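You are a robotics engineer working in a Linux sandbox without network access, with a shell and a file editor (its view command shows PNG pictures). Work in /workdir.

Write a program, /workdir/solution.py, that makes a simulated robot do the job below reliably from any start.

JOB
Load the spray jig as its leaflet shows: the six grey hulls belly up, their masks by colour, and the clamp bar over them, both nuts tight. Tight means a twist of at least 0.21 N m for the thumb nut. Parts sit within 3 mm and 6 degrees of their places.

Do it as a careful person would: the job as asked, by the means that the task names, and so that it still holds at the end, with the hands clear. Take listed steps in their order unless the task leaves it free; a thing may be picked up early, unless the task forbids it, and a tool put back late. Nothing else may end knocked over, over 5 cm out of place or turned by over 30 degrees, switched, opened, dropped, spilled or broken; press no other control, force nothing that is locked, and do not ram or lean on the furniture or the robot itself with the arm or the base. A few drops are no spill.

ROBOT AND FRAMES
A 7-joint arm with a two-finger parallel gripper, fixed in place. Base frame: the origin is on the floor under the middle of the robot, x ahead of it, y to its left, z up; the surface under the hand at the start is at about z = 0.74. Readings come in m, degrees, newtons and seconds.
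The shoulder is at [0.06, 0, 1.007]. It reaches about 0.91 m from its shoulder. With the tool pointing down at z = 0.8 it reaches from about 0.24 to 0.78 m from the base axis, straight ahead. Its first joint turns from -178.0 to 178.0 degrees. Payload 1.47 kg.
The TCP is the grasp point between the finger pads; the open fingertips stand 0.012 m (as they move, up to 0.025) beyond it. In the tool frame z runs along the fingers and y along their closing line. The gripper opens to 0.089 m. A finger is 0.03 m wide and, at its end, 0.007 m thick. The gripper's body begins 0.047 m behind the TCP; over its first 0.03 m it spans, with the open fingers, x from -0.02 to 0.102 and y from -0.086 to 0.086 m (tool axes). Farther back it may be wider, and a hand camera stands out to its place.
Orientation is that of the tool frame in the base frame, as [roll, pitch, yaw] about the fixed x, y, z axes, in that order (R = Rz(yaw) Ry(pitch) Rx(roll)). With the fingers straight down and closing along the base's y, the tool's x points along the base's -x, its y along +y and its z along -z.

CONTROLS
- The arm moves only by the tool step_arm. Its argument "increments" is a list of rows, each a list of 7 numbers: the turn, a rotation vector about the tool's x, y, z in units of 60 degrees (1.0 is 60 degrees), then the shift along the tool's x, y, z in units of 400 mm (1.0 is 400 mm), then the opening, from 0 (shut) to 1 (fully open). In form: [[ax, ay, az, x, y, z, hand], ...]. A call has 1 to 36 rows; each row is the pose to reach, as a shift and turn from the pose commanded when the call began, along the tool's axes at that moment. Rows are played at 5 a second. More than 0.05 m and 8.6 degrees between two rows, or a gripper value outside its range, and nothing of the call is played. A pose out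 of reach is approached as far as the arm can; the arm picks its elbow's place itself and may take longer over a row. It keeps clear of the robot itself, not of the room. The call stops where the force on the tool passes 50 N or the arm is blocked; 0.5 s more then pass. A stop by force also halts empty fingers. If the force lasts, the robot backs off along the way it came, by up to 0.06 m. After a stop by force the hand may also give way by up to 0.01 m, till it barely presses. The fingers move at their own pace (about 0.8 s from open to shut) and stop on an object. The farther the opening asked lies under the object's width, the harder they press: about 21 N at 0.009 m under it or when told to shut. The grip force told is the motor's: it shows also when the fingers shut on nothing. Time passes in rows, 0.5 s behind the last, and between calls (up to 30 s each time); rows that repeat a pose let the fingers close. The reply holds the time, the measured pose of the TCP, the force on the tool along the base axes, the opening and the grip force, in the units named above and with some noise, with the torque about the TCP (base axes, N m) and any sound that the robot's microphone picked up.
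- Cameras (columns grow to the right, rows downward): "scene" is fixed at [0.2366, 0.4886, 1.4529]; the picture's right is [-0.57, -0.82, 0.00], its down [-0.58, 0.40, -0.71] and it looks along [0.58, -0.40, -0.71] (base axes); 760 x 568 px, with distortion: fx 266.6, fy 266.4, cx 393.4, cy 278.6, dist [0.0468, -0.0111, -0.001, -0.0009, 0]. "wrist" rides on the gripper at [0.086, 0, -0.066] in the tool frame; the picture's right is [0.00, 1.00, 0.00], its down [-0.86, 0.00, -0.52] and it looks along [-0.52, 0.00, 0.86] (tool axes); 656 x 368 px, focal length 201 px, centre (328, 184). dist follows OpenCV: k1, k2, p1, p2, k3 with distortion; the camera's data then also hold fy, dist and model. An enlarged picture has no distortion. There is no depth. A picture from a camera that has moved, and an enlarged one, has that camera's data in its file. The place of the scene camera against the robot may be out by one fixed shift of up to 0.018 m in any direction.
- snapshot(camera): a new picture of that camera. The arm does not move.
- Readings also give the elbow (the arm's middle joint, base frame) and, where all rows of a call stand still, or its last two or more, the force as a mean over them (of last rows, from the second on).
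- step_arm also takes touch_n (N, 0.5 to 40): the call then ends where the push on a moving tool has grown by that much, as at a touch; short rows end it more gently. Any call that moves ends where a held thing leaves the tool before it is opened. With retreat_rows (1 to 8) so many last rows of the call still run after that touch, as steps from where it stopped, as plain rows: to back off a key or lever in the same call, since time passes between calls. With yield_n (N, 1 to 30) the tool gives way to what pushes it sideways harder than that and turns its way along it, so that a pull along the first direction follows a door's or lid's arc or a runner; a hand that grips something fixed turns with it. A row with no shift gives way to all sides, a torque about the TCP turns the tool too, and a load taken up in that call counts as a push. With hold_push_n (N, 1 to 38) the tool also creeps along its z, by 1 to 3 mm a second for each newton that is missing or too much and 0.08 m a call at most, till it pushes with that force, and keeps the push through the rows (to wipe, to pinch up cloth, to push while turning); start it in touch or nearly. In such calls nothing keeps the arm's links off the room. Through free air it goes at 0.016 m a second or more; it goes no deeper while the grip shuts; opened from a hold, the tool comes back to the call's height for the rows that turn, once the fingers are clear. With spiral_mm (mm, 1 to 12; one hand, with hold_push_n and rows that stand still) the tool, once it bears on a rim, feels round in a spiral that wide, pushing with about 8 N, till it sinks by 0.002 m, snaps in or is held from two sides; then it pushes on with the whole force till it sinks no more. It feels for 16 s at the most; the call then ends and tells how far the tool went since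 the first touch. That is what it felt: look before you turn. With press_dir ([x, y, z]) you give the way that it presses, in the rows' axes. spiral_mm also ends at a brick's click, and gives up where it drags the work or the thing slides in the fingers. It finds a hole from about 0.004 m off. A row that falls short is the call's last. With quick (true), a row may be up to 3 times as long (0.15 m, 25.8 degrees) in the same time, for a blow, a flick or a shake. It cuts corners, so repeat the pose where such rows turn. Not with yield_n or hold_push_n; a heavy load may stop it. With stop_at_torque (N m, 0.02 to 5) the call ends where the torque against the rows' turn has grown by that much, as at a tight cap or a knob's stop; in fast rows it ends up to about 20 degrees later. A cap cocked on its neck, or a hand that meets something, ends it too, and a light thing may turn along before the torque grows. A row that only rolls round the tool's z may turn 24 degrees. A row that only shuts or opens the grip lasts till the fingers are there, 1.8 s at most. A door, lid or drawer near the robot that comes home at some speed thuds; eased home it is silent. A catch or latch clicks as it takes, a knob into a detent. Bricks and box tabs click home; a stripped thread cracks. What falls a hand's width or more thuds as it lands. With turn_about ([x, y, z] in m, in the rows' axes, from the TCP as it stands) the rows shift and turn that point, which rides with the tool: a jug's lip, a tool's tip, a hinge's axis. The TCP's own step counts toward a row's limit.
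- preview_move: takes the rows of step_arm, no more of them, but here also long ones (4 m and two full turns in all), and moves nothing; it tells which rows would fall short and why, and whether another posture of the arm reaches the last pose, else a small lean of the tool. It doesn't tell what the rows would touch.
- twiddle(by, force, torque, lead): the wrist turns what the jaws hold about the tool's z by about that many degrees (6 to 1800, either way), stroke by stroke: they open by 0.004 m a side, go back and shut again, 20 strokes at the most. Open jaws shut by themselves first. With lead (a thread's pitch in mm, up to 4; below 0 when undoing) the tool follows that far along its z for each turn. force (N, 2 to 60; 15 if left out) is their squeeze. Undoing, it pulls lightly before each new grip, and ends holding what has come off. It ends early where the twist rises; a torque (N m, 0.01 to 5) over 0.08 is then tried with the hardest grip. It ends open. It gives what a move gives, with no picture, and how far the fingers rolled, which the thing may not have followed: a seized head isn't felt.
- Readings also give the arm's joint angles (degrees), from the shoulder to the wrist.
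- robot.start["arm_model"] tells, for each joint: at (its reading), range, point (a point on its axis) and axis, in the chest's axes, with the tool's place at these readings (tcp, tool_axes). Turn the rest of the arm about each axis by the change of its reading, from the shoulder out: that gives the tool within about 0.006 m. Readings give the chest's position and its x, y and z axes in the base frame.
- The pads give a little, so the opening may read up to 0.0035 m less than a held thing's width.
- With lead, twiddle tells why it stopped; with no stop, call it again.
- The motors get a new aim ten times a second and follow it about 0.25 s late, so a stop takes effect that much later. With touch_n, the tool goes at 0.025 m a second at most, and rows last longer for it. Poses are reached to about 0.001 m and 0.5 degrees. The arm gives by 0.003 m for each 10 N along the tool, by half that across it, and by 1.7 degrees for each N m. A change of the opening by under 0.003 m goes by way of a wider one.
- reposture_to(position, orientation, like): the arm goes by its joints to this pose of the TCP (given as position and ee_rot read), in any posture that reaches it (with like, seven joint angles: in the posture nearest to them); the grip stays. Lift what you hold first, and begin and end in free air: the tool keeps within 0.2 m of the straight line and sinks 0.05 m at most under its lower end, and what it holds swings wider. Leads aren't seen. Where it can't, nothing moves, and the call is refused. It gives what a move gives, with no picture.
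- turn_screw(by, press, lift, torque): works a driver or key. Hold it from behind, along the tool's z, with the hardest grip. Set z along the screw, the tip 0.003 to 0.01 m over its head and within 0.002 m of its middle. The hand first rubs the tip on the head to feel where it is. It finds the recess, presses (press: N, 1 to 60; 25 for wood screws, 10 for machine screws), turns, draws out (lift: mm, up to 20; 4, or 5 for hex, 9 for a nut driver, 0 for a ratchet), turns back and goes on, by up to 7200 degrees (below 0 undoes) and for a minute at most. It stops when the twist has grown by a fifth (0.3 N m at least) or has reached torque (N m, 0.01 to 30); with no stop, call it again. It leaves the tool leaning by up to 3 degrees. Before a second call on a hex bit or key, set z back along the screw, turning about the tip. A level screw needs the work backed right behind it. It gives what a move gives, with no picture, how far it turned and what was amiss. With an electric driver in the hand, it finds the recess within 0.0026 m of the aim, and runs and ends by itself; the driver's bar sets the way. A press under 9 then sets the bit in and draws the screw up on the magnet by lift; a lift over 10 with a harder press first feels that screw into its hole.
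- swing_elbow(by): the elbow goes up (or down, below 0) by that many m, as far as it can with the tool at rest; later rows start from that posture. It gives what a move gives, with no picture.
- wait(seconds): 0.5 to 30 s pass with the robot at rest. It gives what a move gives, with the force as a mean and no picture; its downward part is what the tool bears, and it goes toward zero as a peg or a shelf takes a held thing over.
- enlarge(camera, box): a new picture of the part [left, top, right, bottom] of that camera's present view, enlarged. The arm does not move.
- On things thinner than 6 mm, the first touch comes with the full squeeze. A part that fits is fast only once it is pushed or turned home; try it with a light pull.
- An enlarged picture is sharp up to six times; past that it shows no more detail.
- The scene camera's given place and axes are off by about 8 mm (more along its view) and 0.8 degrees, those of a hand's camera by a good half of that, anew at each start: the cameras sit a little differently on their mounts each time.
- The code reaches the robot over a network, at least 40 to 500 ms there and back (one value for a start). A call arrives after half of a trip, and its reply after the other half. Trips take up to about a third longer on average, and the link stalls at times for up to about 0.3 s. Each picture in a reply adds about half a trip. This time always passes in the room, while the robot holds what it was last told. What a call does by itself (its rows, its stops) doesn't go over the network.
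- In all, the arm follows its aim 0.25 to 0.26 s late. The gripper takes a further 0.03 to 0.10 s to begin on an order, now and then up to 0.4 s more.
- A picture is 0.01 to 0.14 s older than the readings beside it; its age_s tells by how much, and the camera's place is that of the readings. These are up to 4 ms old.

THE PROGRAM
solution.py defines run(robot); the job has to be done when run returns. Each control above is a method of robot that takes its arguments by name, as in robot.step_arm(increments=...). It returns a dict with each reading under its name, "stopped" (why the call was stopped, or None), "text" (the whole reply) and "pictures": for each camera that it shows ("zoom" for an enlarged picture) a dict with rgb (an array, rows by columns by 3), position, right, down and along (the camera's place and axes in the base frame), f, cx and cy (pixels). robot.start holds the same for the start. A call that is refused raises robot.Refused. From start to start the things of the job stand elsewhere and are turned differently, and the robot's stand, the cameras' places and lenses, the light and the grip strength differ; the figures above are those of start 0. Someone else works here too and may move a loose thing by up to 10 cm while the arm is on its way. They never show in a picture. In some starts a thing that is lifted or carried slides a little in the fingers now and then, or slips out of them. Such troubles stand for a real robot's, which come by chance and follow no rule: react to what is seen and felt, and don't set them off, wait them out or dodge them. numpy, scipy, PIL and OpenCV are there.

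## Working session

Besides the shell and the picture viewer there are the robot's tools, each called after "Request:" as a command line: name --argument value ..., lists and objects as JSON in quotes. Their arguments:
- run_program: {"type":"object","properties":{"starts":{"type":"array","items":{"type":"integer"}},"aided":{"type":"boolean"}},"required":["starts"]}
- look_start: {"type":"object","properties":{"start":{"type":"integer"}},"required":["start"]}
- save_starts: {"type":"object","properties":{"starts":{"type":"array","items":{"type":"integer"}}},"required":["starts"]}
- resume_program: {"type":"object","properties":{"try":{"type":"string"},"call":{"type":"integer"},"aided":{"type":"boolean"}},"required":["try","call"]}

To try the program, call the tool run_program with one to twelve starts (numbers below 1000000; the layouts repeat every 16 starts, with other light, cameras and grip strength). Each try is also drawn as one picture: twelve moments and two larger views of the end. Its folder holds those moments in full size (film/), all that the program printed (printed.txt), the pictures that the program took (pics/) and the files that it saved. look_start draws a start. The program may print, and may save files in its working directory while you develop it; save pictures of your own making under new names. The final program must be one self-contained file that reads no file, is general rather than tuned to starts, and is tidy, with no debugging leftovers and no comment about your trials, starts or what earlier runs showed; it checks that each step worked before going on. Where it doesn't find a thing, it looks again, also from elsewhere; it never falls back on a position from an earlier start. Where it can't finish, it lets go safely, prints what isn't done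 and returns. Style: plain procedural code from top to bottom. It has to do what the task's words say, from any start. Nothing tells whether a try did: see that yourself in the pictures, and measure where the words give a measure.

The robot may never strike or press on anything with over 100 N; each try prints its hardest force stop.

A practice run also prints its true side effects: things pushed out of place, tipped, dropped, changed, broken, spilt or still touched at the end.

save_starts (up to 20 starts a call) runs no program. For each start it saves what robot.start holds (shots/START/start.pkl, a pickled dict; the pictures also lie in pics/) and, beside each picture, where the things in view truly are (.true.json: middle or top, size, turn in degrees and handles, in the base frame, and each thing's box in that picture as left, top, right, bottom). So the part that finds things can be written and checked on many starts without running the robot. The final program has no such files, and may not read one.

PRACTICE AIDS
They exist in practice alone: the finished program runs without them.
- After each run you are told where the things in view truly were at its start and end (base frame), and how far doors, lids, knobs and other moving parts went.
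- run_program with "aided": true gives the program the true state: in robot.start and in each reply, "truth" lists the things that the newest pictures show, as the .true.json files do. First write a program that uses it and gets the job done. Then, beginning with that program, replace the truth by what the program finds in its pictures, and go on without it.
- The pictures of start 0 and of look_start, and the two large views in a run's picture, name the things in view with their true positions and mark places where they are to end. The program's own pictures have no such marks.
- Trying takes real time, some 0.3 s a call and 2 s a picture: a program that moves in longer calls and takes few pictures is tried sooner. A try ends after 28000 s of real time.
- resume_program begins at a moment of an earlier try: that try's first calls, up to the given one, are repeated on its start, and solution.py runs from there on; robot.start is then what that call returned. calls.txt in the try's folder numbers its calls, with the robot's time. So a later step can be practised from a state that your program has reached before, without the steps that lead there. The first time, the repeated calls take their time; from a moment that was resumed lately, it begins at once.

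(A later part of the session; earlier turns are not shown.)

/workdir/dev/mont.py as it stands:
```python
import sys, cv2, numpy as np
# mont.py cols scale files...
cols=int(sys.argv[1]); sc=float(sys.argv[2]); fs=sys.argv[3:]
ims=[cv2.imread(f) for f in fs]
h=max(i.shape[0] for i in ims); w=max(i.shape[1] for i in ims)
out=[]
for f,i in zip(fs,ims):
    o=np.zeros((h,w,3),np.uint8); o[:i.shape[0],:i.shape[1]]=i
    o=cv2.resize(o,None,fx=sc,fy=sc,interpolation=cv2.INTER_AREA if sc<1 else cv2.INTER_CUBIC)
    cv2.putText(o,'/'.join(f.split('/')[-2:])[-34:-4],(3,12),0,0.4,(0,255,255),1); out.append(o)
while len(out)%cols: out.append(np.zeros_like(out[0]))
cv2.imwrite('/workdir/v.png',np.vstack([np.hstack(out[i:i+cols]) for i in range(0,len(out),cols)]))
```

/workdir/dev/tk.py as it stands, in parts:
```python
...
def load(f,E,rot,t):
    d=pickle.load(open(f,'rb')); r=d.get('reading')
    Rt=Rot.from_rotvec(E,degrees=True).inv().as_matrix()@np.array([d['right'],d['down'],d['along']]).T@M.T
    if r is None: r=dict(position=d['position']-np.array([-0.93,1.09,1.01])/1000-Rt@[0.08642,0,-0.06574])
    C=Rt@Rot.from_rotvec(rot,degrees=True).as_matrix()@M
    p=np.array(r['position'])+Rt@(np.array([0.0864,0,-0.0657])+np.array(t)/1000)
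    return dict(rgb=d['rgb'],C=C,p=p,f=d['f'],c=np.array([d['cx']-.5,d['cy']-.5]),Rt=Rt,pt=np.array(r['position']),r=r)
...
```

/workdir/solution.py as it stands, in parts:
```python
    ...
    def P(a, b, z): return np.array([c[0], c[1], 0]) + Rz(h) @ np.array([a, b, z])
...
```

```bash
cd /workdir; cat dev/cal1.py; cat dev/g2.py; cat solution.py | tail -60
```

```text
import pickle,numpy as np,cv2,sys
from scipy.spatial.transform import Rotation as Rot
from scipy.optimize import least_squares
from scipy.ndimage import map_coordinates
np.set_printoptions(precision=5,suppress=True,linewidth=200)
D=sys.argv[1]
def quad(rgb):
    im=rgb.astype(float); red=im[...,0]-(im[...,1]+im[...,2])/2
    m=((im[...,0]>1.7*im[...,1])&(im[...,0]>1.7*im[...,2])&(im[...,1]<1.25*im[...,2])&(im[...,0]>60)).astype(np.uint8)
    m=cv2.morphologyEx(m,cv2.MORPH_OPEN,np.ones((3,3)))
    cs,_=cv2.findContours(m,cv2.RETR_EXTERNAL,cv2.CHAIN_APPROX_NONE)
    if not cs: return None
    c=max(cs,key=cv2.contourArea)
    if cv2.contourArea(c)<1500: return None
    q=cv2.approxPolyDP(cv2.convexHull(c),5,True)[:,0].astype(float)
    if len(q)!=4 or q.min()<3: return None
    lines=[]
    for i in range(4):
        a,b=q[i],q[(i+1)%4]; t=(b-a)/np.linalg.norm(b-a); n=np.array([t[1],-t[0]])
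        if n@((a+b)/2-q.mean(0))<0:n=-n
        pts=[]
        for s in np.linspace(.12,.88,30):
            p=a+(b-a)*s; o=np.arange(-4,4.01,.1)
            v=map_coordinates(red,(p[None]+o[:,None]*n).T[::-1],order=1)
            h=(v[:5].mean()+v[-5:].mean())/2; k=np.argmax(v<h)
            pts.append(p+n*(o[k-1]+.1*(v[k-1]-h)/(v[k-1]-v[k])))
        vx,vy,x,y=cv2.fitLine(np.array(pts,np.float32),cv2.DIST_HUBER,0,.01,.01)[:,0]
        lines.append(np.cross([x,y,1],[x+vx,y+vy,1]))
    out=[np.cross(lines[i-1],lines[i]) for i in range(4)]
    return np.array([o[:2]/o[2] for o in out])
obs=[]
for i in range(10):
  for k,sg in (('a',-1),('b',1)):
    d=pickle.load(open(f'{D}/c{i}{k}.pkl','rb')); q=quad(d['rgb'])
    if q is None: continue
    r=d['reading']; j=[t for t in r['truth'] if t['name']=='spray jig'] if 'truth' in r else None
    C=np.array([d['right'],d['down'],d['along']]).T
    ray=np.c_[(q-[d['cx'],d['cy']])/d['f'],np.ones(4)]@C.T
    X=d['position']+ray*((0.748-d['position'][2])/ray[:,2])[:,None]
    Xj=(X-[0.473,0.01,0])@Rot.from_euler('z',-90,degrees=True).as_matrix()
    s=np.sign(Xj[:,:2]-Xj[:,:2].mean(0))
    if len({tuple(x) for x in s})<4: continue
    print(i,k,Xj[:,:2].mean(0),np.abs(Xj[:,:2]-Xj[:,:2].mean(0)).mean(0)*2)
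    obs.append(dict(i=i,sg=sg,q=q,s=s,d=d,C=C,R=Rot.from_euler('xyz',r['ee_rot'],degrees=True).as_matrix(),p=np.array(r['position'])))
M=np.array([[0,1,0],[-0.8562,0,-0.5166],[-0.5166,0,0.8562]]).T
def res(x,mode,free):
    x=x*free
    out=[]
    for o in obs:
        X=np.c_[o['sg']*(0.205+x[0])+o['s'][:,0]*(0.019+x[1]), -0.057+x[2]+o['s'][:,1]*(0.01+x[3]), np.full(4,0.748+x[4])]
        X=X@Rot.from_euler('z',-np.pi/2+x[5]).as_matrix().T+[0.473,0.01+x[6],0]
        if mode=='tool':
            C=o['R']@Rot.from_rotvec(x[7:10]).as_matrix()@M; p=o['p']+o['R']@(np.array([0.086,0,-0.066])+x[10:13])
        else:
            Rt=o['C']@M.T
            C=Rt@Rot.from_rotvec(x[7:10]).as_matrix()@M; p=o['d']['position']+Rt@x[10:13]
        C=Rot.from_rotvec(x[13:16]).as_matrix()@C
        v=(X-p)@C; d=o['d']
        uv=(v[:,:2]/v[:,2:]*d['f']*(1+x[16])+[d['cx']-.5,d['cy']-.5])
        out.append((uv-o['q'])/d['f']*v[:,2:]*1000)
    return np.concatenate(out).ravel()
for mode in ('tool','cam'):
  for wr in (0,1):
   for ff in (0,1):
    free=np.r_[np.ones(13),np.full(3,wr),ff]
    s=least_squares(res,np.zeros(17),args=(mode,free),x_scale=1e-3)
    print(mode,wr,ff,'rms mm %.3f'%np.sqrt(np.mean(s.fun**2)),'\n  lab',s.x[:7]*1000,'rot',np.degrees(s.x[7:10]),'t',s.x[10:13]*1000,'wrot',np.degrees(s.x[13:16]),s.x[16])
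P=[]
for i in range(10):
    d=pickle.load(open(f'{D}/c{i}w.pkl','rb')); r=d['reading']
    P.append((np.array([d['right'],d['down'],d['along']]).T,d['position'],Rot.from_euler('xyz',r['ee_rot'],degrees=True).as_matrix(),np.array(r['position'])))
def r1(x): return np.concatenate([np.degrees(Rot.from_matrix(C.T@Rot.from_rotvec(x[:3]).as_matrix()@R@Rot.from_rotvec(x[3:]).as_matrix()@M).as_rotvec()) for C,c,R,p in P])
s=least_squares(r1,np.zeros(6)); print(np.degrees(s.x),s.fun.std()); print(Rot.from_rotvec(s.x[3:]).as_matrix()@M)
def r2(x): return np.concatenate([1000*(c-p-R@x[3:]-x[:3]) for C,c,R,p in P])
s=least_squares(r2,np.zeros(6)); print(s.x*1000,s.fun.std())
import tk
E=[0.098,-0.138,-0.089]
def res2(x,free):
    x=x*free; out=[]
    for o in obs:
        X=np.c_[o['sg']*(0.204+x[0])+o['s'][:,0]*(0.0186+x[1]), -0.057+x[2]+o['s'][:,1]*(0.0093+x[3]), np.full(4,0.752+x[4])]
        X=X@Rot.from_rotvec([x[16],x[17],0]).as_matrix().T@Rot.from_euler('z',-np.pi/2+x[5]).as_matrix().T+[0.473,0.01+x[6],0]
        v=tk.load(f"{D}/c{o['i']}{'a' if o['sg']<0 else 'b'}.pkl",E+np.degrees(x[13:16]),np.degrees(x[7:10]),x[10:13]*1000)
        out.append((tk.proj(v,X)-o['q'])/v['f']*((X-v['p'])@v['C'])[:,2:]*1000)
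    return np.concatenate(out).ravel()
for wr in (0,1):
    s=least_squares(res2,np.zeros(18),args=(np.r_[np.ones(13),np.full(3,wr),0,0],),x_scale=1e-3,diff_step=None)
    print('precise',wr,'rms mm %.3f'%np.sqrt(np.mean(s.fun**2)),'\n  lab',s.x[:7]*1000,'rot',np.degrees(s.x[7:10]),'t',s.x[10:13]*1000,'wrot',np.degrees(s.x[13:16]))
    print(s.fun.reshape(-1,4,2).mean(1).T)
from tk import *
E=[0.098,-0.138,-0.089]; rot=[0.2368,0.2165,-0.5523]; t=[1.86,0.008,-1.119]
L=lambda f: load('/workdir/runs/'+f+'.pkl',E,rot,t)
Rj=Rz(-90); ex,ey=Rj[:,0],Rj[:,1]
def O(z): return np.array([0.473,0.01,z])
def tri(obs,z=0.752):
    A=np.zeros((3,3));b=np.zeros(3)
    for f,x,y in obs:
        v=L(f); X=O(z)+ex*x/1000+ey*y/1000; d=X-v['p']; d/=np.linalg.norm(d); P=np.eye(3)-np.outer(d,d); A+=P; b+=P@X
    X=np.linalg.solve(A,b); return Rj.T@(X-O(0))*1000
if __name__=='__main__':
    print('pin top',tri([('005_start1/c1b',159.8,-53.0),('005_start1/c2b',146.9,-58.9),('005_start1/c3b',159.7,-63.8),('005_start1/c4b',178.6,-65.4)]))
    print('fence top',tri([('005_start1/c1b',185.3,-42),('005_start1/c2b',183.2,-42.7),('005_start1/c3b',185.1,-43.3),('005_start1/c4b',188.8,-43.7)]))
    rows=[]
    res=0.0001
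    for (x,y,z),fs in (((0.212,0,0.81),['005_start1/c1b','005_start1/c2b','005_start1/c5b','005_start1/c9b','005_start1/c2w']),((-0.212,0,0.81),['005_start1/c6a','005_start1/c7a','005_start1/c8a','004_start1/j2','005_start1/c3a']),((-0.032,0.059,0.7763),['004_start1/j1','005_start1/c0c','005_start1/c5c','005_start1/c8c','005_start1/c9c']),((-0.032,-0.059,0.7763),['004_start1/j0','005_start1/c0c','005_start1/c4c','005_start1/c5c','005_start1/c6c'])):
        xr=(x-0.017,x+0.017);yr=(y-0.015,y+0.015)
        rows.append(np.hstack([grid(rect(L(f),O(z),ex,ey,xr,yr,res),xr,yr,res,0.002,2)[:298,:338] for f in fs]))
    show(np.vstack(rows))
    S['r'] = r
    return r
def wrap(a): return (a + 180) % 360 - 180
def Rz(a): return Rot.from_euler('z', a, degrees=True).as_matrix()
def tool_R(yaw, pitch=0.0):
    """yaw: heading of tool x (camera side). pitch>0 swings the fingers toward tool x (camera looks more straight down)."""
    return (Rot.from_euler('z', yaw, degrees=True) * Rot.from_euler('x', 180, degrees=True) * Rot.from_euler('y', pitch, degrees=True)).as_matrix()
def azim(p): return np.degrees(np.arctan2(p[1] - SH[1], p[0] - SH[0]))
def yaw_now():
    y = S['R'][:, 1]
    a = np.degrees(np.arctan2(y[1], y[0])) + 90
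    est = azim(S['p']) - S['r']['joint angles'][6]
    return est + wrap(a - est)
def go(robot, p, yaw, pitch=0.0, hand=1.0, step=0.04, **kw):
    p = np.array(p, float)
    y0 = yaw_now(); y1 = azim(p) + wrap(yaw - azim(p))
    T0 = Rot.from_matrix(Rz(-y0) @ S['R']); T1 = Rot.from_matrix(tool_R(0, pitch))
    w = (T0.inv() * T1).as_rotvec()
    n = int(max(1, np.ceil(np.linalg.norm(p - S['p']) / step), np.ceil(np.hypot(np.degrees(np.linalg.norm(w)), y1 - y0) / 7.5)))
    poses = [(S['p'] + (p - S['p']) * k / n, Rz(y0 + (y1 - y0) * k / n) @ (T0 * Rot.from_rotvec(w * k / n)).as_matrix()) for k in range(1, n + 1)]
    for i in range(0, n, 20):
        rows = [[float(x) for x in list(Rot.from_matrix(S['R'].T @ R).as_rotvec(degrees=True) / 60) + list(S['R'].T @ (q - S['p']) / 0.4) + [hand]] for q, R in poses[i:i + 20]]
        r = note(robot.step_arm(increments=rows, **kw))
        if r['stopped']: print('stopped', r['stopped']); break
    return r
def project(pic, X):
    d = np.asarray(X, float) - pic['position']
    z = d @ pic['along']
    return np.stack([pic['cx'] + pic['f'] * (d @ pic['right']) / z, pic['cy'] + pic['f'] * (d @ pic['down']) / z], -1)
def wrist_model():
    R = S['R']
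    return dict(position=S['p'] + R @ np.array([0.086, 0, -0.066]), right=R @ np.array([0, 1., 0]), down=R @ np.array([-0.8555, 0, -0.5179]), along=R @ np.array([-0.5179, 0, 0.8555]), f=201.3, cx=328, cy=184)
def zoom_at(robot, X, times=6.0):
    u, v = project(wrist_model(), X)
    w, h = 328 / times, 184 / times
    u = np.clip(u, w, 656 - w); v = np.clip(v, h, 368 - h)
    return robot.enlarge(camera='wrist', box=[int(round(x)) for x in (u - w, v - h, u + w, v + h)])
def save(name, r, cam='zoom', flip=False):
    im = r['pictures'][cam]['rgb']
    d = dict(r['pictures'][cam]); d['reading'] = {k: v for k, v in S['r'].items() if k not in ('pictures',)}; d['own'] = {k: v for k, v in r.items() if k not in ('pictures',)}
    pickle.dump(d, open(name + '.pkl', 'wb'))
    if flip: im = im[::-1, ::-1]
    cv2.imwrite(name + '.png', np.ascontiguousarray(im[:, :, ::-1]))

def run(robot):
    note(robot.start)
    j = [t for t in robot.start['truth'] if t['name']=='spray jig'][0]
    c = np.array(j['centre']); h = j['yaw']
    def P(a, b, z): return np.array([c[0], c[1], 0]) + Rz(h) @ np.array([a, b, z])
    go(robot, P(0, -0.1, 1.0), h + 180)
    go(robot, P(-0.1, 0, 0.85), h + 90)
    note(robot.wait(seconds=1))
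    log = []
    for name, ax, st, seq in (('yaw', 2, 0.1 / 60, [1]*14+[-1]*14), ('x', 3, 0.0002 / 0.4, [1]*12+[-1]*12), ('y', 4, 0.0002 / 0.4, [1]*12+[-1]*12), ('z', 5, 0.0005 / 0.4, [1]*16+[-1]*8)):
        p0, R0 = S['p'], S['R']; cum = 0
        for s in seq:
            row = [0.0] * 6 + [1.0]; row[ax] = s * st; cum += s
            r = note(robot.step_arm(increments=[row]))
            log.append((name, cum * st * (60 if ax < 3 else 400), R0.T @ (S['p'] - p0) * 1000, Rot.from_matrix(R0.T @ S['R']).as_rotvec(degrees=True), r['joint angles']))
    open('log.txt', 'w').write('\n'.join('%s %5.2f | %s | %s | %s' % (n, c, ' '.join('%5.1f' % x for x in d), ' '.join('%4.1f' % x for x in w), ' '.join('%.1f' % x for x in q)) for n, c, d, w, q in log))
```

View /workdir/start0/pics/000_scene.png

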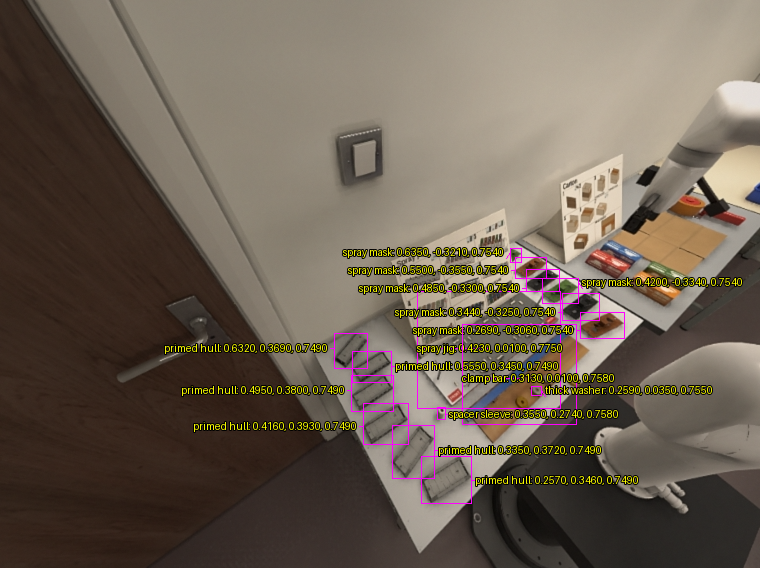

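```bash
cd /workdir; ls runs/004_start1 runs/006_start0 runs/003_start1; cat allstarts.txt | head -60; python -c "
import json;d=json.load(open('shots/1/pics/000_scene.true.json'));print(json.dumps(d)[:2500])"
```

```text
runs/003_start1:
calls.txt
film
film.png
leaf.png
leaf00.png
leaf01.png
leaf02.png
leaf10.png
leaf11.png
leaf12.png
leaf20.png
leaf21.png
leaf22.png
pics
printed.txt
solution.py

runs/004_start1:
calls.txt
film
film.png
h0.pkl
h0.png
h1.pkl
h1.png
h2.pkl
h2.png
h3.pkl
h3.png
h4.pkl
h4.png
hulls.pkl
hulls.png
j0.pkl
j0.png
j1.pkl
j1.png
j2.pkl
j2.png
j3.pkl
j3.png
j4.pkl
j4.png
jig.pkl
jig.png
leaf.pkl
leaf.png
m0.pkl
m0.png
m1.pkl
m1.png
m2.pkl
m2.png
m3.pkl
m3.png
m4.pkl
m4.png
masks.pkl
masks.png
p2.pkl
p2.png
p2b.pkl
p2b.png
p8.pkl
p8.png
p9.pkl
p9.png
p9b.pkl
p9b.png
pics
printed.txt
solution.py
t0.pkl
t0.png
t1.pkl
t1.png
t2.pkl
t2.png
t3.pkl
t3.png
t4.pkl
t4.png
tray.pkl
tray.png
w.pkl
w.png

runs/006_start0:
above.pkl
above.png
calls.txt
film
film.png
leafw.pkl
leafw.png
pics
printed.txt
solution.py
step2.pkl
step2.png
0 [0.3663, -0.3528, 1.0518] [180.0, 0.0, -179.9] [0.2366 0.4886 1.4529] [ 0.5836 -0.4006 -0.7063] 266.6 (568, 760, 3) 201.3 (368, 656, 3) [-0.0001, -0.0001, 1.0072]
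1 [0.3653, 0.1318, 1.007] [180.0, 0.0, 180.0] [ 0.0631 -0.6296  1.298 ] [ 0.4606  0.7153 -0.5256] 368.8 (568, 760, 3) 201.3 (368, 656, 3) [-0.0001, -0.0, 1.0071]
2 [0.3885, 0.1414, 1.0949] [-180.0, 0.0, 180.0] [0.231  0.4938 1.4475] [ 0.3866 -0.2194 -0.8958] 257.6 (568, 760, 3) 201.3 (368, 656, 3) [-0.0001, 0.0002, 1.0071]
3 [0.4476, 0.1174, 0.9981] [180.0, 0.0, -180.0] [ 0.412  -0.4769  1.2963] [ 0.4224  0.8125 -0.4018] 298.4 (568, 760, 3) 201.3 (368, 656, 3) [-0.0001, 0.0001, 1.0072]
4 [0.412, 0.3401, 1.0793] [-180.0, 0.0, 180.0] [0.0661 0.5043 1.2899] [ 0.5647  0.151  -0.8113] 275.9 (568, 760, 3) 201.3 (368, 656, 3) [0.0, 0.0001, 1.0071]
5 [0.1924, 0.378, 1.0061] [-180.0, 0.0, 180.0] [ 0.3926 -0.4749  1.3018] [-0.261   0.8822 -0.3919] 287.4 (568, 760, 3) 201.3 (368, 656, 3) [0.0, -0.0, 1.0071]
6 [0.4659, -0.1795, 1.0298] [-180.0, 0.0, 180.0] [ 0.0682 -0.4902  1.4483] [ 0.6419  0.3426 -0.686 ] 349.6 (568, 760, 3) 201.3 (368, 656, 3) [0.0, -0.0, 1.0068]
7 [0.4393, -0.1455, 1.0249] [180.0, 0.0, -180.0] [0.2288 0.4918 1.4472] [ 0.3087 -0.2871 -0.9068] 293.1 (568, 760, 3) 201.3 (368, 656, 3) [0.0002, -0.0, 1.007]
8 [0.38, 0.0368, 1.064] [180.0, 0.0, 180.0] [ 0.068  -0.6447  1.4515] [ 0.6328  0.1846 -0.752 ] 287.9 (568, 760, 3) 201.3 (368, 656, 3) [-0.0, -0.0001, 1.0068]
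9 [0.4575, -0.0706, 1.0916] [180.0, 0.0, -180.0] [0.3945 0.4875 1.4428] [-0.1934 -0.4375 -0.8782] 267.4 (568, 760, 3) 201.3 (368, 656, 3) [0.0001, 0.0, 1.0069]
10 [0.4282, 0.2261, 1.0372] [180.0, 0.0, -180.0] [ 0.3951 -0.6283  1.4552] [-0.1696  0.7634 -0.6233] 363.3 (568, 760, 3) 201.3 (368, 656, 3) [0.0001, 0.0001, 1.0072]
11 [0.4498, -0.2877, 1.0131] [180.0, 0.1, -179.9] [ 0.0592 -0.4859  1.2762] [ 0.3246  0.4984 -0.8039] 314.3 (568, 760, 3) 201.3 (368, 656, 3) [-0.0, 0.0001, 1.0072]
12 [0.2728, 0.4301, 1.0062] [-180.0, 0.0, -180.0] [ 0.3923 -0.4819  1.2924] [-0.2688  0.6347 -0.7245] 282.4 (568, 760, 3) 201.3 (368, 656, 3) [-0.0, 0.0, 1.007]
13 [0.1833, -0.3113, 1.0605] [-180.0, 0.0, -180.0] [0.2257 0.4824 1.4462] [ 0.2005 -0.618  -0.7602] 344.1 (568, 760, 3) 201.3 (368, 656, 3) [-0.0, -0.0, 1.007]
14 [0.405, -0.1576, 1.0696] [-180.0, 0.0, 180.0] [0.0699 0.4946 1.2932] [ 0.6968 -0.1868 -0.6925] 257.6 (568, 760, 3) 201.3 (368, 656, 3) [-0.0, 0.0001, 1.0071]
15 [0.2789, -0.3812, 1.0355] [180.0, 0.0, -180.0] [0.2251 0.4836 1.4503] [ 0.1817 -0.5789 -0.7949] 299.0 (568, 760, 3) 201.3 (368, 656, 3) [-0.0001, 0.0001, 1.0069]
--- 0
   clamp bar [0.313, 0.01, 0.758] [0.448, 0.018, 0.008] -90.0 0
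   primed hull [0.257, 0.346, 0.749] [0.1, 0.041, 0.018] -100.0 0
   primed hull [0.335, 0.372, 0.749] [0.1, 0.041, 0.018] -77.0 0
   primed hull [0.416, 0.393, 0.749] [0.1, 0.041, 0.018] -94.0 0
   primed hull [0.495, 0.38, 0.749] [0.1, 0.041, 0.018] -92.0 0
   primed hull [0.555, 0.345, 0.749] [0.1, 0.041, 0.018] -91.0 0
   primed hull [0.632, 0.369, 0.749] [0.1, 0.041, 0.018] 113.0 0
   spacer sleeve [0.355, 0.274, 0.758] [0.016, 0.016, 0.037] 92.0 0
   spray jig [0.423, 0.01, 0.775] [0.456, 0.14, 0.07] -90.0 0
   spray mask [0.269, -0.306, 0.754] [0.13, 0.047, 0.028] -101.0 0
   spray mask [0.344, -0.325, 0.754] [0.13, 0.047, 0.028] -91.0 0
   spray mask [0.42, -0.334, 0.754] [0.13, 0.047, 0.028] -92.0 0
   spray mask [0.485, -0.33, 0.754] [0.13, 0.047, 0.028] -90.0 0
   spray mask [0.55, -0.355, 0.754] [0.13, 0.047, 0.028] -89.0 0
   spray mask [0.635, -0.321, 0.754] [0.13, 0.047, 0.028] -85.0 0
   thick washer [0.259, 0.035, 0.755] [0.022, 0.022, 0.004] 90.0 0
--- 1
   clamp bar [0.367, 0.009, 0.758] [0.448, 0.018, 0.008] -89.0 0
   primed hull [0.31, 0.326, 0.749] [0.1, 0.041, 0.018] -99.0 0
   primed hull [0.387, 0.341, 0.749] [0.1, 0.041, 0.018] -105.0 0
   primed hull [0.466, 0.328, 0.749] [0.1, 0.041, 0.018] -91.0 0
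   primed hull [0.535, 0.329, 0.749] [0.1, 0.041, 0.018] -79.0 0
   primed hull [0.607, 0.361, 0.749] [0.1, 0.041, 0.018] -84.0 0
   primed hull [0.685, 0.346, 0.749] [0.1, 0.041, 0.018] 92.0 0
   spacer sleeve [0.266, -0.025, 0.758] [0.016, 0.016, 0.037] -41.0 0
   spray jig [0.473, 0.01, 0.775] [0.456, 0.14, 0.07] -90.0 0
   spray mask [0.299, -0.28, 0.754] [0.13, 0.047, 0.028] -91.0 0
   spray mask [0.369, -0.327, 0.754] [0.13, 0.047, 0.028] -85.0 0
   spray mask [0.46, -0.325, 0.754] [0.13, 0.047, 0.028] 91.0 0
   spray mask [0.524, -0.334, 0.754] [0.13, 0.047, 0.028] -89.0 0
   spray mask [0.602, -0.304, 0.754] [0.13, 0.047, 0.028] -94.0 0
   spray mask [0.674, -0.337, 0.754] [0.13, 0.047, 0.028] -90.0 0
   thick washer [0.313, 0.033, 0.755] [0.022, 0.022, 0.004] 91.0 0
--- 2
   clamp bar [0.32, 0.264, 0.758] [0.448, 0.018, 0.008] -45.0 0
   primed hull [0.04, 0.471, 0.749] [0.1, 0.041, 0.018] 158.0 0
   primed hull [0.09, 0.535, 0.749] [0.1, 0.041, 0.018] -40.0 0
   primed hull [0.174, 0.547, 0.749] [0.1, 0.041, 0.018] -36.0 0
   primed hull [0.248, 0.616, 0.749] [0.1, 0.041, 0.018] -31.0 0
   primed hull [0.304, 0.678, 0.749] [0.1, 0.041, 0.018] 137.0 0
   primed hull [0.314, 0.762, 0.749] [0.1, 0.041, 0.018] 135.0 0
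   spacer sleeve [0.083, 0.366, 0.758] [0.016, 0.016, 0.037] -66.0 0
   spray jig [0.398, 0.342, 0.775] [0.456, 0.14, 0.07] -45.0 0
{"time_s": 0.0, "things": [{"name": "spray jig", "centre": [0.473, 0.01, 0.775], "size": [0.456, 0.14, 0.07], "yaw": -90.0, "tilt": 0, "foot_top_z": [0.74, 0.81], "box": [332, 248, 478, 372]}, {"name": "primed hull", "centre": [0.31, 0.326, 0.749], "size": [0.1, 0.041, 0.018], "yaw": -99.0, "tilt": 0, "foot_top_z": [0.74, 0.758], "box": [279, 257, 300, 279]}, {"name": "primed hull", "centre": [0.387, 0.341, 0.749], "size": [0.1, 0.041, 0.018], "yaw": -105.0, "tilt": 0, "foot_top_z": [0.74, 0.758], "box": [304, 249, 322, 269]}, {"name": "primed hull", "centre": [0.466, 0.328, 0.749], "size": [0.1, 0.041, 0.018], "yaw": -91.0, "tilt": 0, "foot_top_z": [0.74, 0.758], "box": [325, 244, 351, 263]}, {"name": "primed hull", "centre": [0.535, 0.329, 0.749], "size": [0.1, 0.041, 0.018], "yaw": -79.0, "tilt": 0, "foot_top_z": [0.74, 0.758], "box": [343, 239, 372, 257]}, {"name": "primed hull", "centre": [0.607, 0.361, 0.749], "size": [0.1, 0.041, 0.018], "yaw": -84.0, "tilt": 0, "foot_top_z": [0.74, 0.758], "box": [358, 231, 385, 247]}, {"name": "primed hull", "centre": [0.685, 0.346, 0.749], "size": [0.1, 0.041, 0.018], "yaw": 92.0, "tilt": 0, "foot_top_z": [0.74, 0.758], "box": [381, 227, 392, 238]}, {"name": "spray mask", "centre": [0.46, -0.325, 0.754], "size": [0.13, 0.047, 0.028], "yaw": 91.0, "tilt": 0, "foot_top_z": [0.74, 0.768], "box": [453, 367, 522, 425]}, {"name": "spray mask", "centre": [0.299, -0.28, 0.754], "size": [0.13, 0.047, 0.028], "yaw": -91.0, "tilt": 0, "foot_top_z": [0.74, 0.768], "box": [371, 384, 433, 451]}, {"name": "spray mask", "centre": [0.369, -0.327, 0.754], "size": [0.13, 0.047, 0.028], "yaw": -85.0, "tilt": 0, "foot_top_z":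 [0.74, 0.768], "box": [414, 386, 486, 451]}, {"name": "spray mask", "centre": [0.602, -0.304, 0.754], "size": [0.13, 0.047, 0.028], "yaw": -94.0, "tilt": 0, "foot_top_z": [0.74, 0.768], "box": [498, 335, 561, 383]}, {"name": "spray mask", "centre": [0.674, -0.337, 0.754], "size": [0.13, 0.047, 0.028], "yaw": -90.0, "tilt": 0, "foot_top_z": [0.74, 0.768], "box": [531, 332, 599, 378]}, {"name": "spray mask", "centre": [0.524, -0.334, 0.754], "size": [0.13, 0.047, 0.028], "yaw": -89.0, "tilt": 0, "foot_top_z": [0.74, 0.768], "box": [479, 357, 549, 412]}, {"name": "clamp bar", "centre": [0.367, 0.009, 0.758], "size": [0.448, 0.018, 0.008], "yaw": -89.0, "tilt": 0, "foot_top_z": [0.754, 0.762], "box": [315, 271, 416, 375]}, {"name": "spacer sleeve", "centre": [0.266, -0.025, 0.758], "size": [0.016, 0.016, 0.037], "ya
```

```bash
cd /workdir/runs/003_start1; python ../../dev/mont.py 3 0.8 leaf00.png leaf01.png leaf02.png leaf10.png leaf11.png leaf12.png leaf20.png leaf21.png leaf22.png; cp /workdir/v.png /workdir/v1.png; cd ../004_start1; python ../../dev/mont.py 3 0.8 hulls.png masks.png tray.png jig.png h0.png m0.png t0.png t1.png t2.png
```

```text
(no output)
```

View /workdir/v1.png

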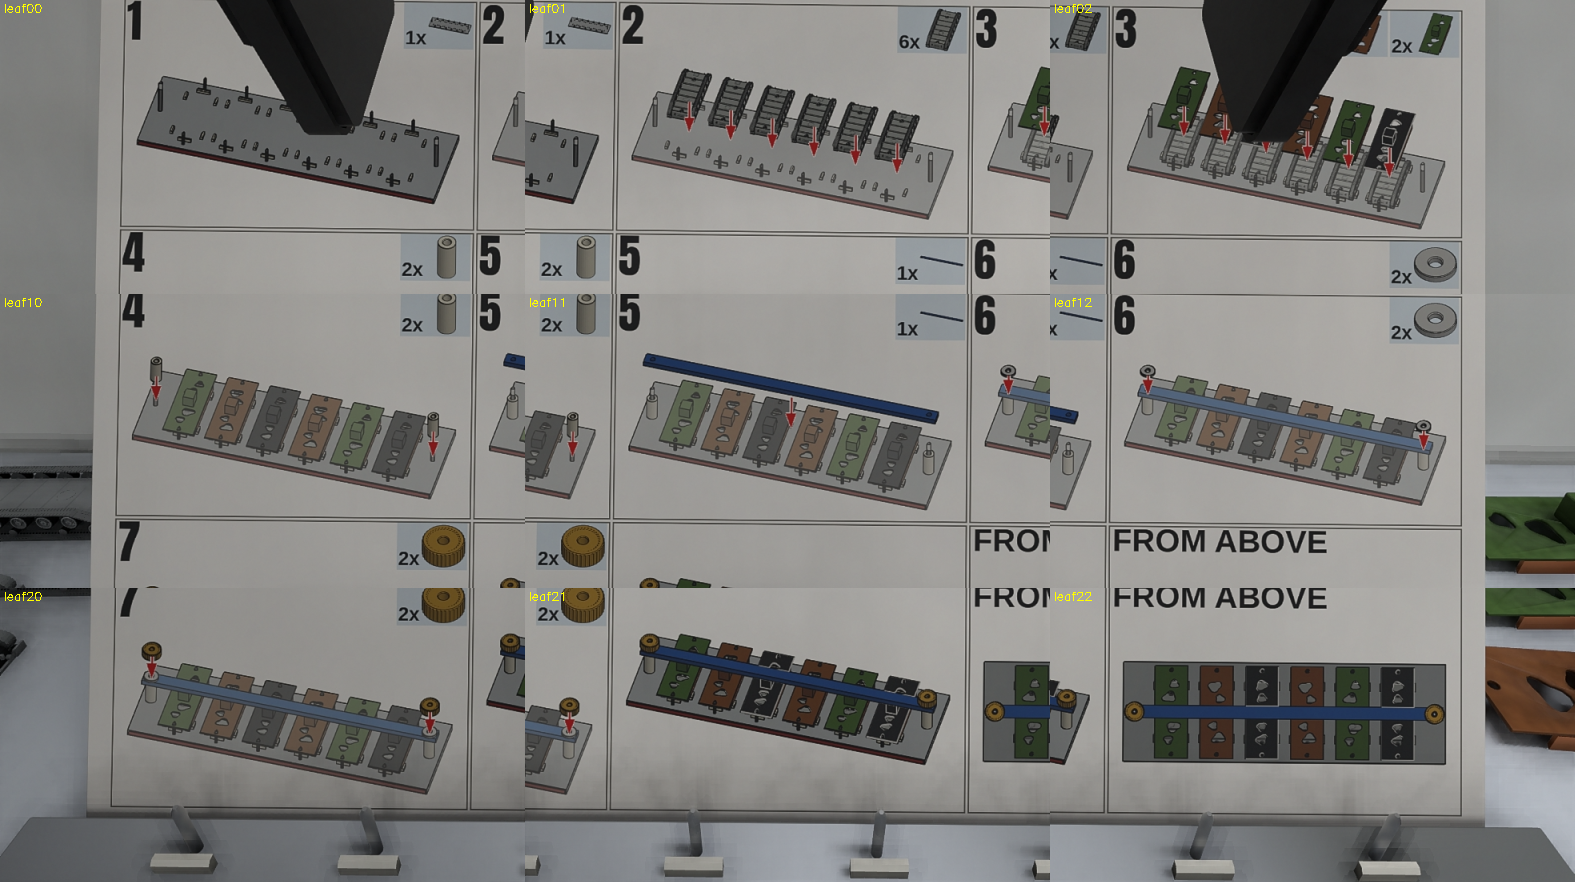

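View /workdir/v.png

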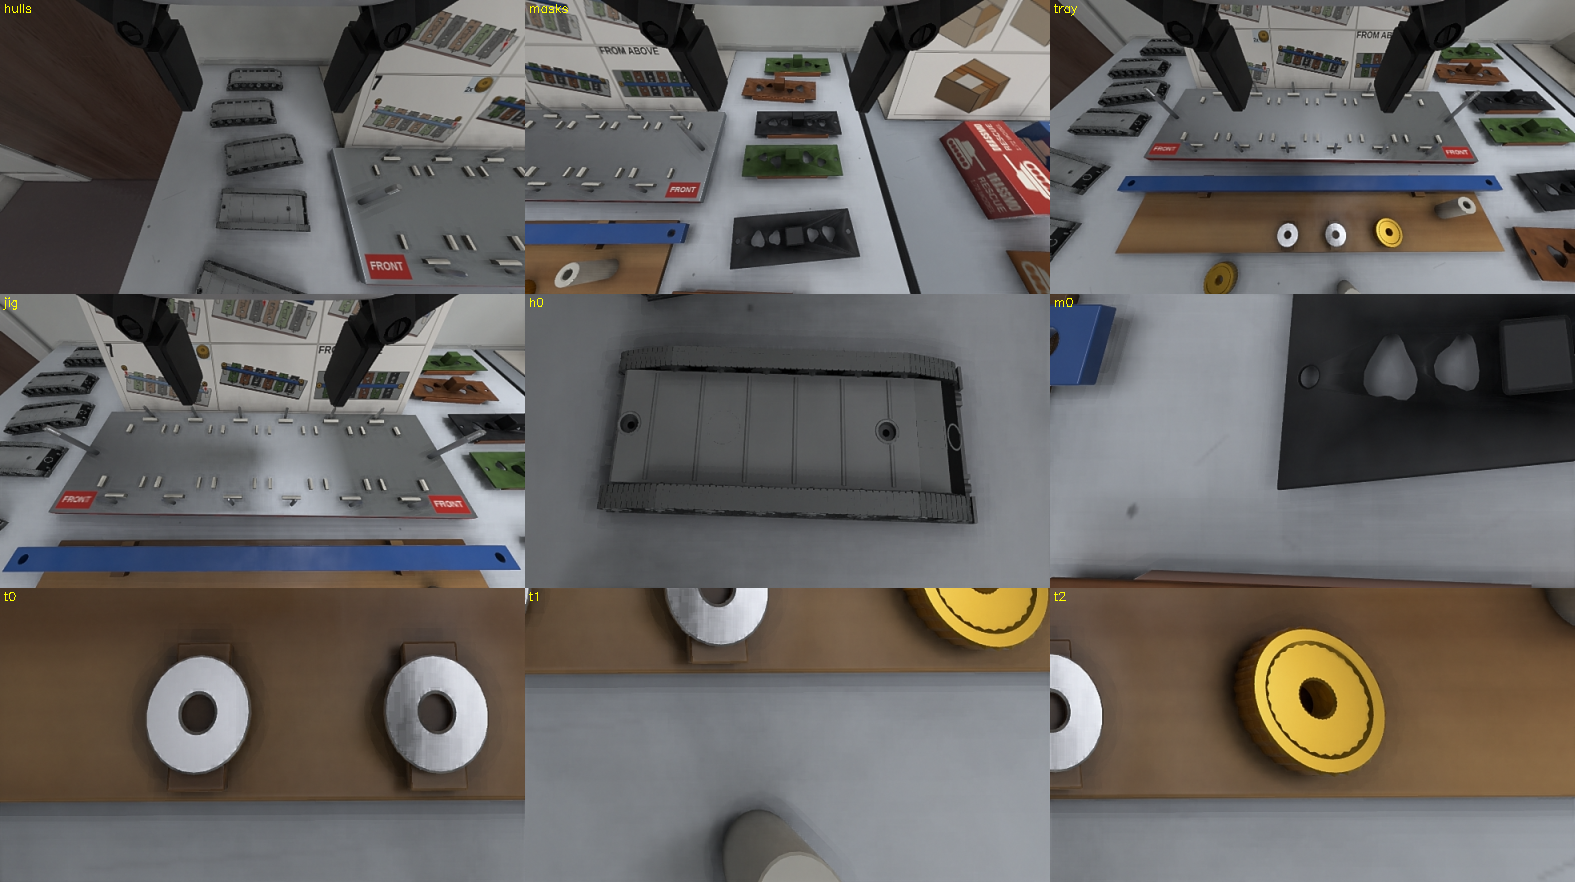

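```bash
cd /workdir; cat > dev/lay.py <<'E'
import json,glob,numpy as np,cv2
ims=[]
for s in range(16):
    T={}
    for f in glob.glob(f'shots/{s}/pics/*.true.json'):
        for t in json.load(open(f))['things']: T[(t['name'],tuple(t['centre']))]=t
    T=list(T.values()); j=[t for t in T if t['name']=='spray jig'][0]
    a=np.radians(j['yaw']); R=np.array([[np.cos(a),-np.sin(a)],[np.sin(a),np.cos(a)]]); c=np.array(j['centre'][:2])
    sh=(np.array([.06,0])-c)@R
    im=np.full((330,400,3),255,np.uint8); P=lambda x:np.int32(np.round(np.c_[200+np.atleast_2d(x)[:,0]*380,125-np.atleast_2d(x)[:,1]*380]))
    cv2.circle(im,tuple(map(int,P(sh)[0])),int(.72*380),(0,0,255),1); cv2.circle(im,tuple(map(int,P(sh)[0])),int(.18*380),(0,0,255),1)
    cv2.polylines(im,[P([[-.212,.072],[.208,.072],[.208,.22],[-.212,.22]])],True,(255,0,0),1)
    out=[]
    for t in T:
        p=(np.array(t['centre'][:2])-c)@R; b=np.radians(t['yaw']-j['yaw']); Q=np.array([[np.cos(b),-np.sin(b)],[np.sin(b),np.cos(b)]])
        q=np.array([[1,1],[1,-1],[-1,-1],[-1,1]])*np.array(t['size'][:2])/2
        cv2.polylines(im,[P(p+q@Q.T)],True,(0,0,0),1)
        if 'hull' in t['name']: cv2.circle(im,tuple(map(int,P(p+Q[:,0]*.04)[0])),2,(0,0,0),-1)
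        d=p-sh; r=np.hypot(*d); phi=(np.degrees(b-np.arctan2(d[1],d[0]))+90)%180-90
        if r>.70: out.append('%s r%.2f phi%d (%.2f,%.2f)'%(t['name'][-4:],r,phi,*p))
    cv2.putText(im,str(s),(5,15),0,.5,(0,0,0),1); ims.append(im); print(s,sh.round(2),len(T),out)
cv2.imwrite('v.png',np.vstack([np.hstack(ims[i:i+4]) for i in range(0,16,4)]))
E
python dev/lay.py
```

```text
0 [ 0.01 -0.36] 16 []
1 [ 0.01 -0.41] 16 ['hull r0.71 phi63 (-0.34,0.21)', 'mask r0.70 phi-61 (0.35,0.20)']
2 [ 0.   -0.48] 16 ['hull r0.72 phi66 (-0.30,0.17)', 'hull r0.80 phi63 (-0.36,0.24)', 'mask r0.75 phi-71 (0.30,0.20)']
3 [-0.05 -0.48] 16 ['hull r0.74 phi-76 (-0.31,0.21)', 'mask r0.72 phi-58 (0.34,0.13)', 'mask r0.79 phi-53 (0.36,0.20)']
4 [ 0.   -0.53] 16 ['hull r0.76 phi59 (-0.38,0.13)', 'hull r0.83 phi44 (-0.37,0.21)', 'mask r0.76 phi-51 (0.36,0.14)', 'mask r0.82 phi-65 (0.34,0.22)']
5 [ 0.05 -0.48] 16 ['hull r0.73 phi54 (-0.34,0.13)', 'hull r0.78 phi62 (-0.32,0.21)', 'mask r0.75 phi-62 (0.33,0.22)']
6 [-0.04 -0.41] 16 ['mask r0.72 phi-52 (0.32,0.21)']
7 [-0.05 -0.53] 16 ['hull r0.74 phi65 (-0.37,0.13)', 'hull r0.80 phi36 (-0.34,0.22)', 'mask r0.76 phi-54 (0.34,0.13)', 'mask r0.84 phi-54 (0.34,0.21)']
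8 [-0.14 -0.36] 16 ['mask r0.77 phi-47 (0.36,0.22)']
9 [ 0.05 -0.48] 16 ['hull r0.74 phi54 (-0.36,0.14)', 'hull r0.79 phi56 (-0.33,0.21)', 'mask r0.78 phi-58 (0.41,0.21)']
10 [ 0.05 -0.48] 16 ['hull r0.72 phi56 (-0.34,0.13)', 'hull r0.78 phi75 (-0.31,0.21)', 'mask r0.74 phi-69 (0.32,0.21)']
11 [-0.09 -0.36] 16 ['mask r0.73 phi-58 (0.38,0.20)']
12 [ 0.05 -0.48] 16 ['hull r0.71 phi64 (-0.31,0.13)', 'hull r0.79 phi53 (-0.33,0.21)', 'mask r0.76 phi-67 (0.35,0.22)']
13 [-0.04 -0.36] 16 []
14 [-0.1  -0.48] 16 ['hull r0.73 phi84 (-0.34,0.21)', 'mask r0.75 phi-55 (0.34,0.13)', 'mask r0.81 phi-56 (0.34,0.20)']
15 [-0.09 -0.41] 16 ['mask r0.75 phi-41 (0.33,0.21)']
```

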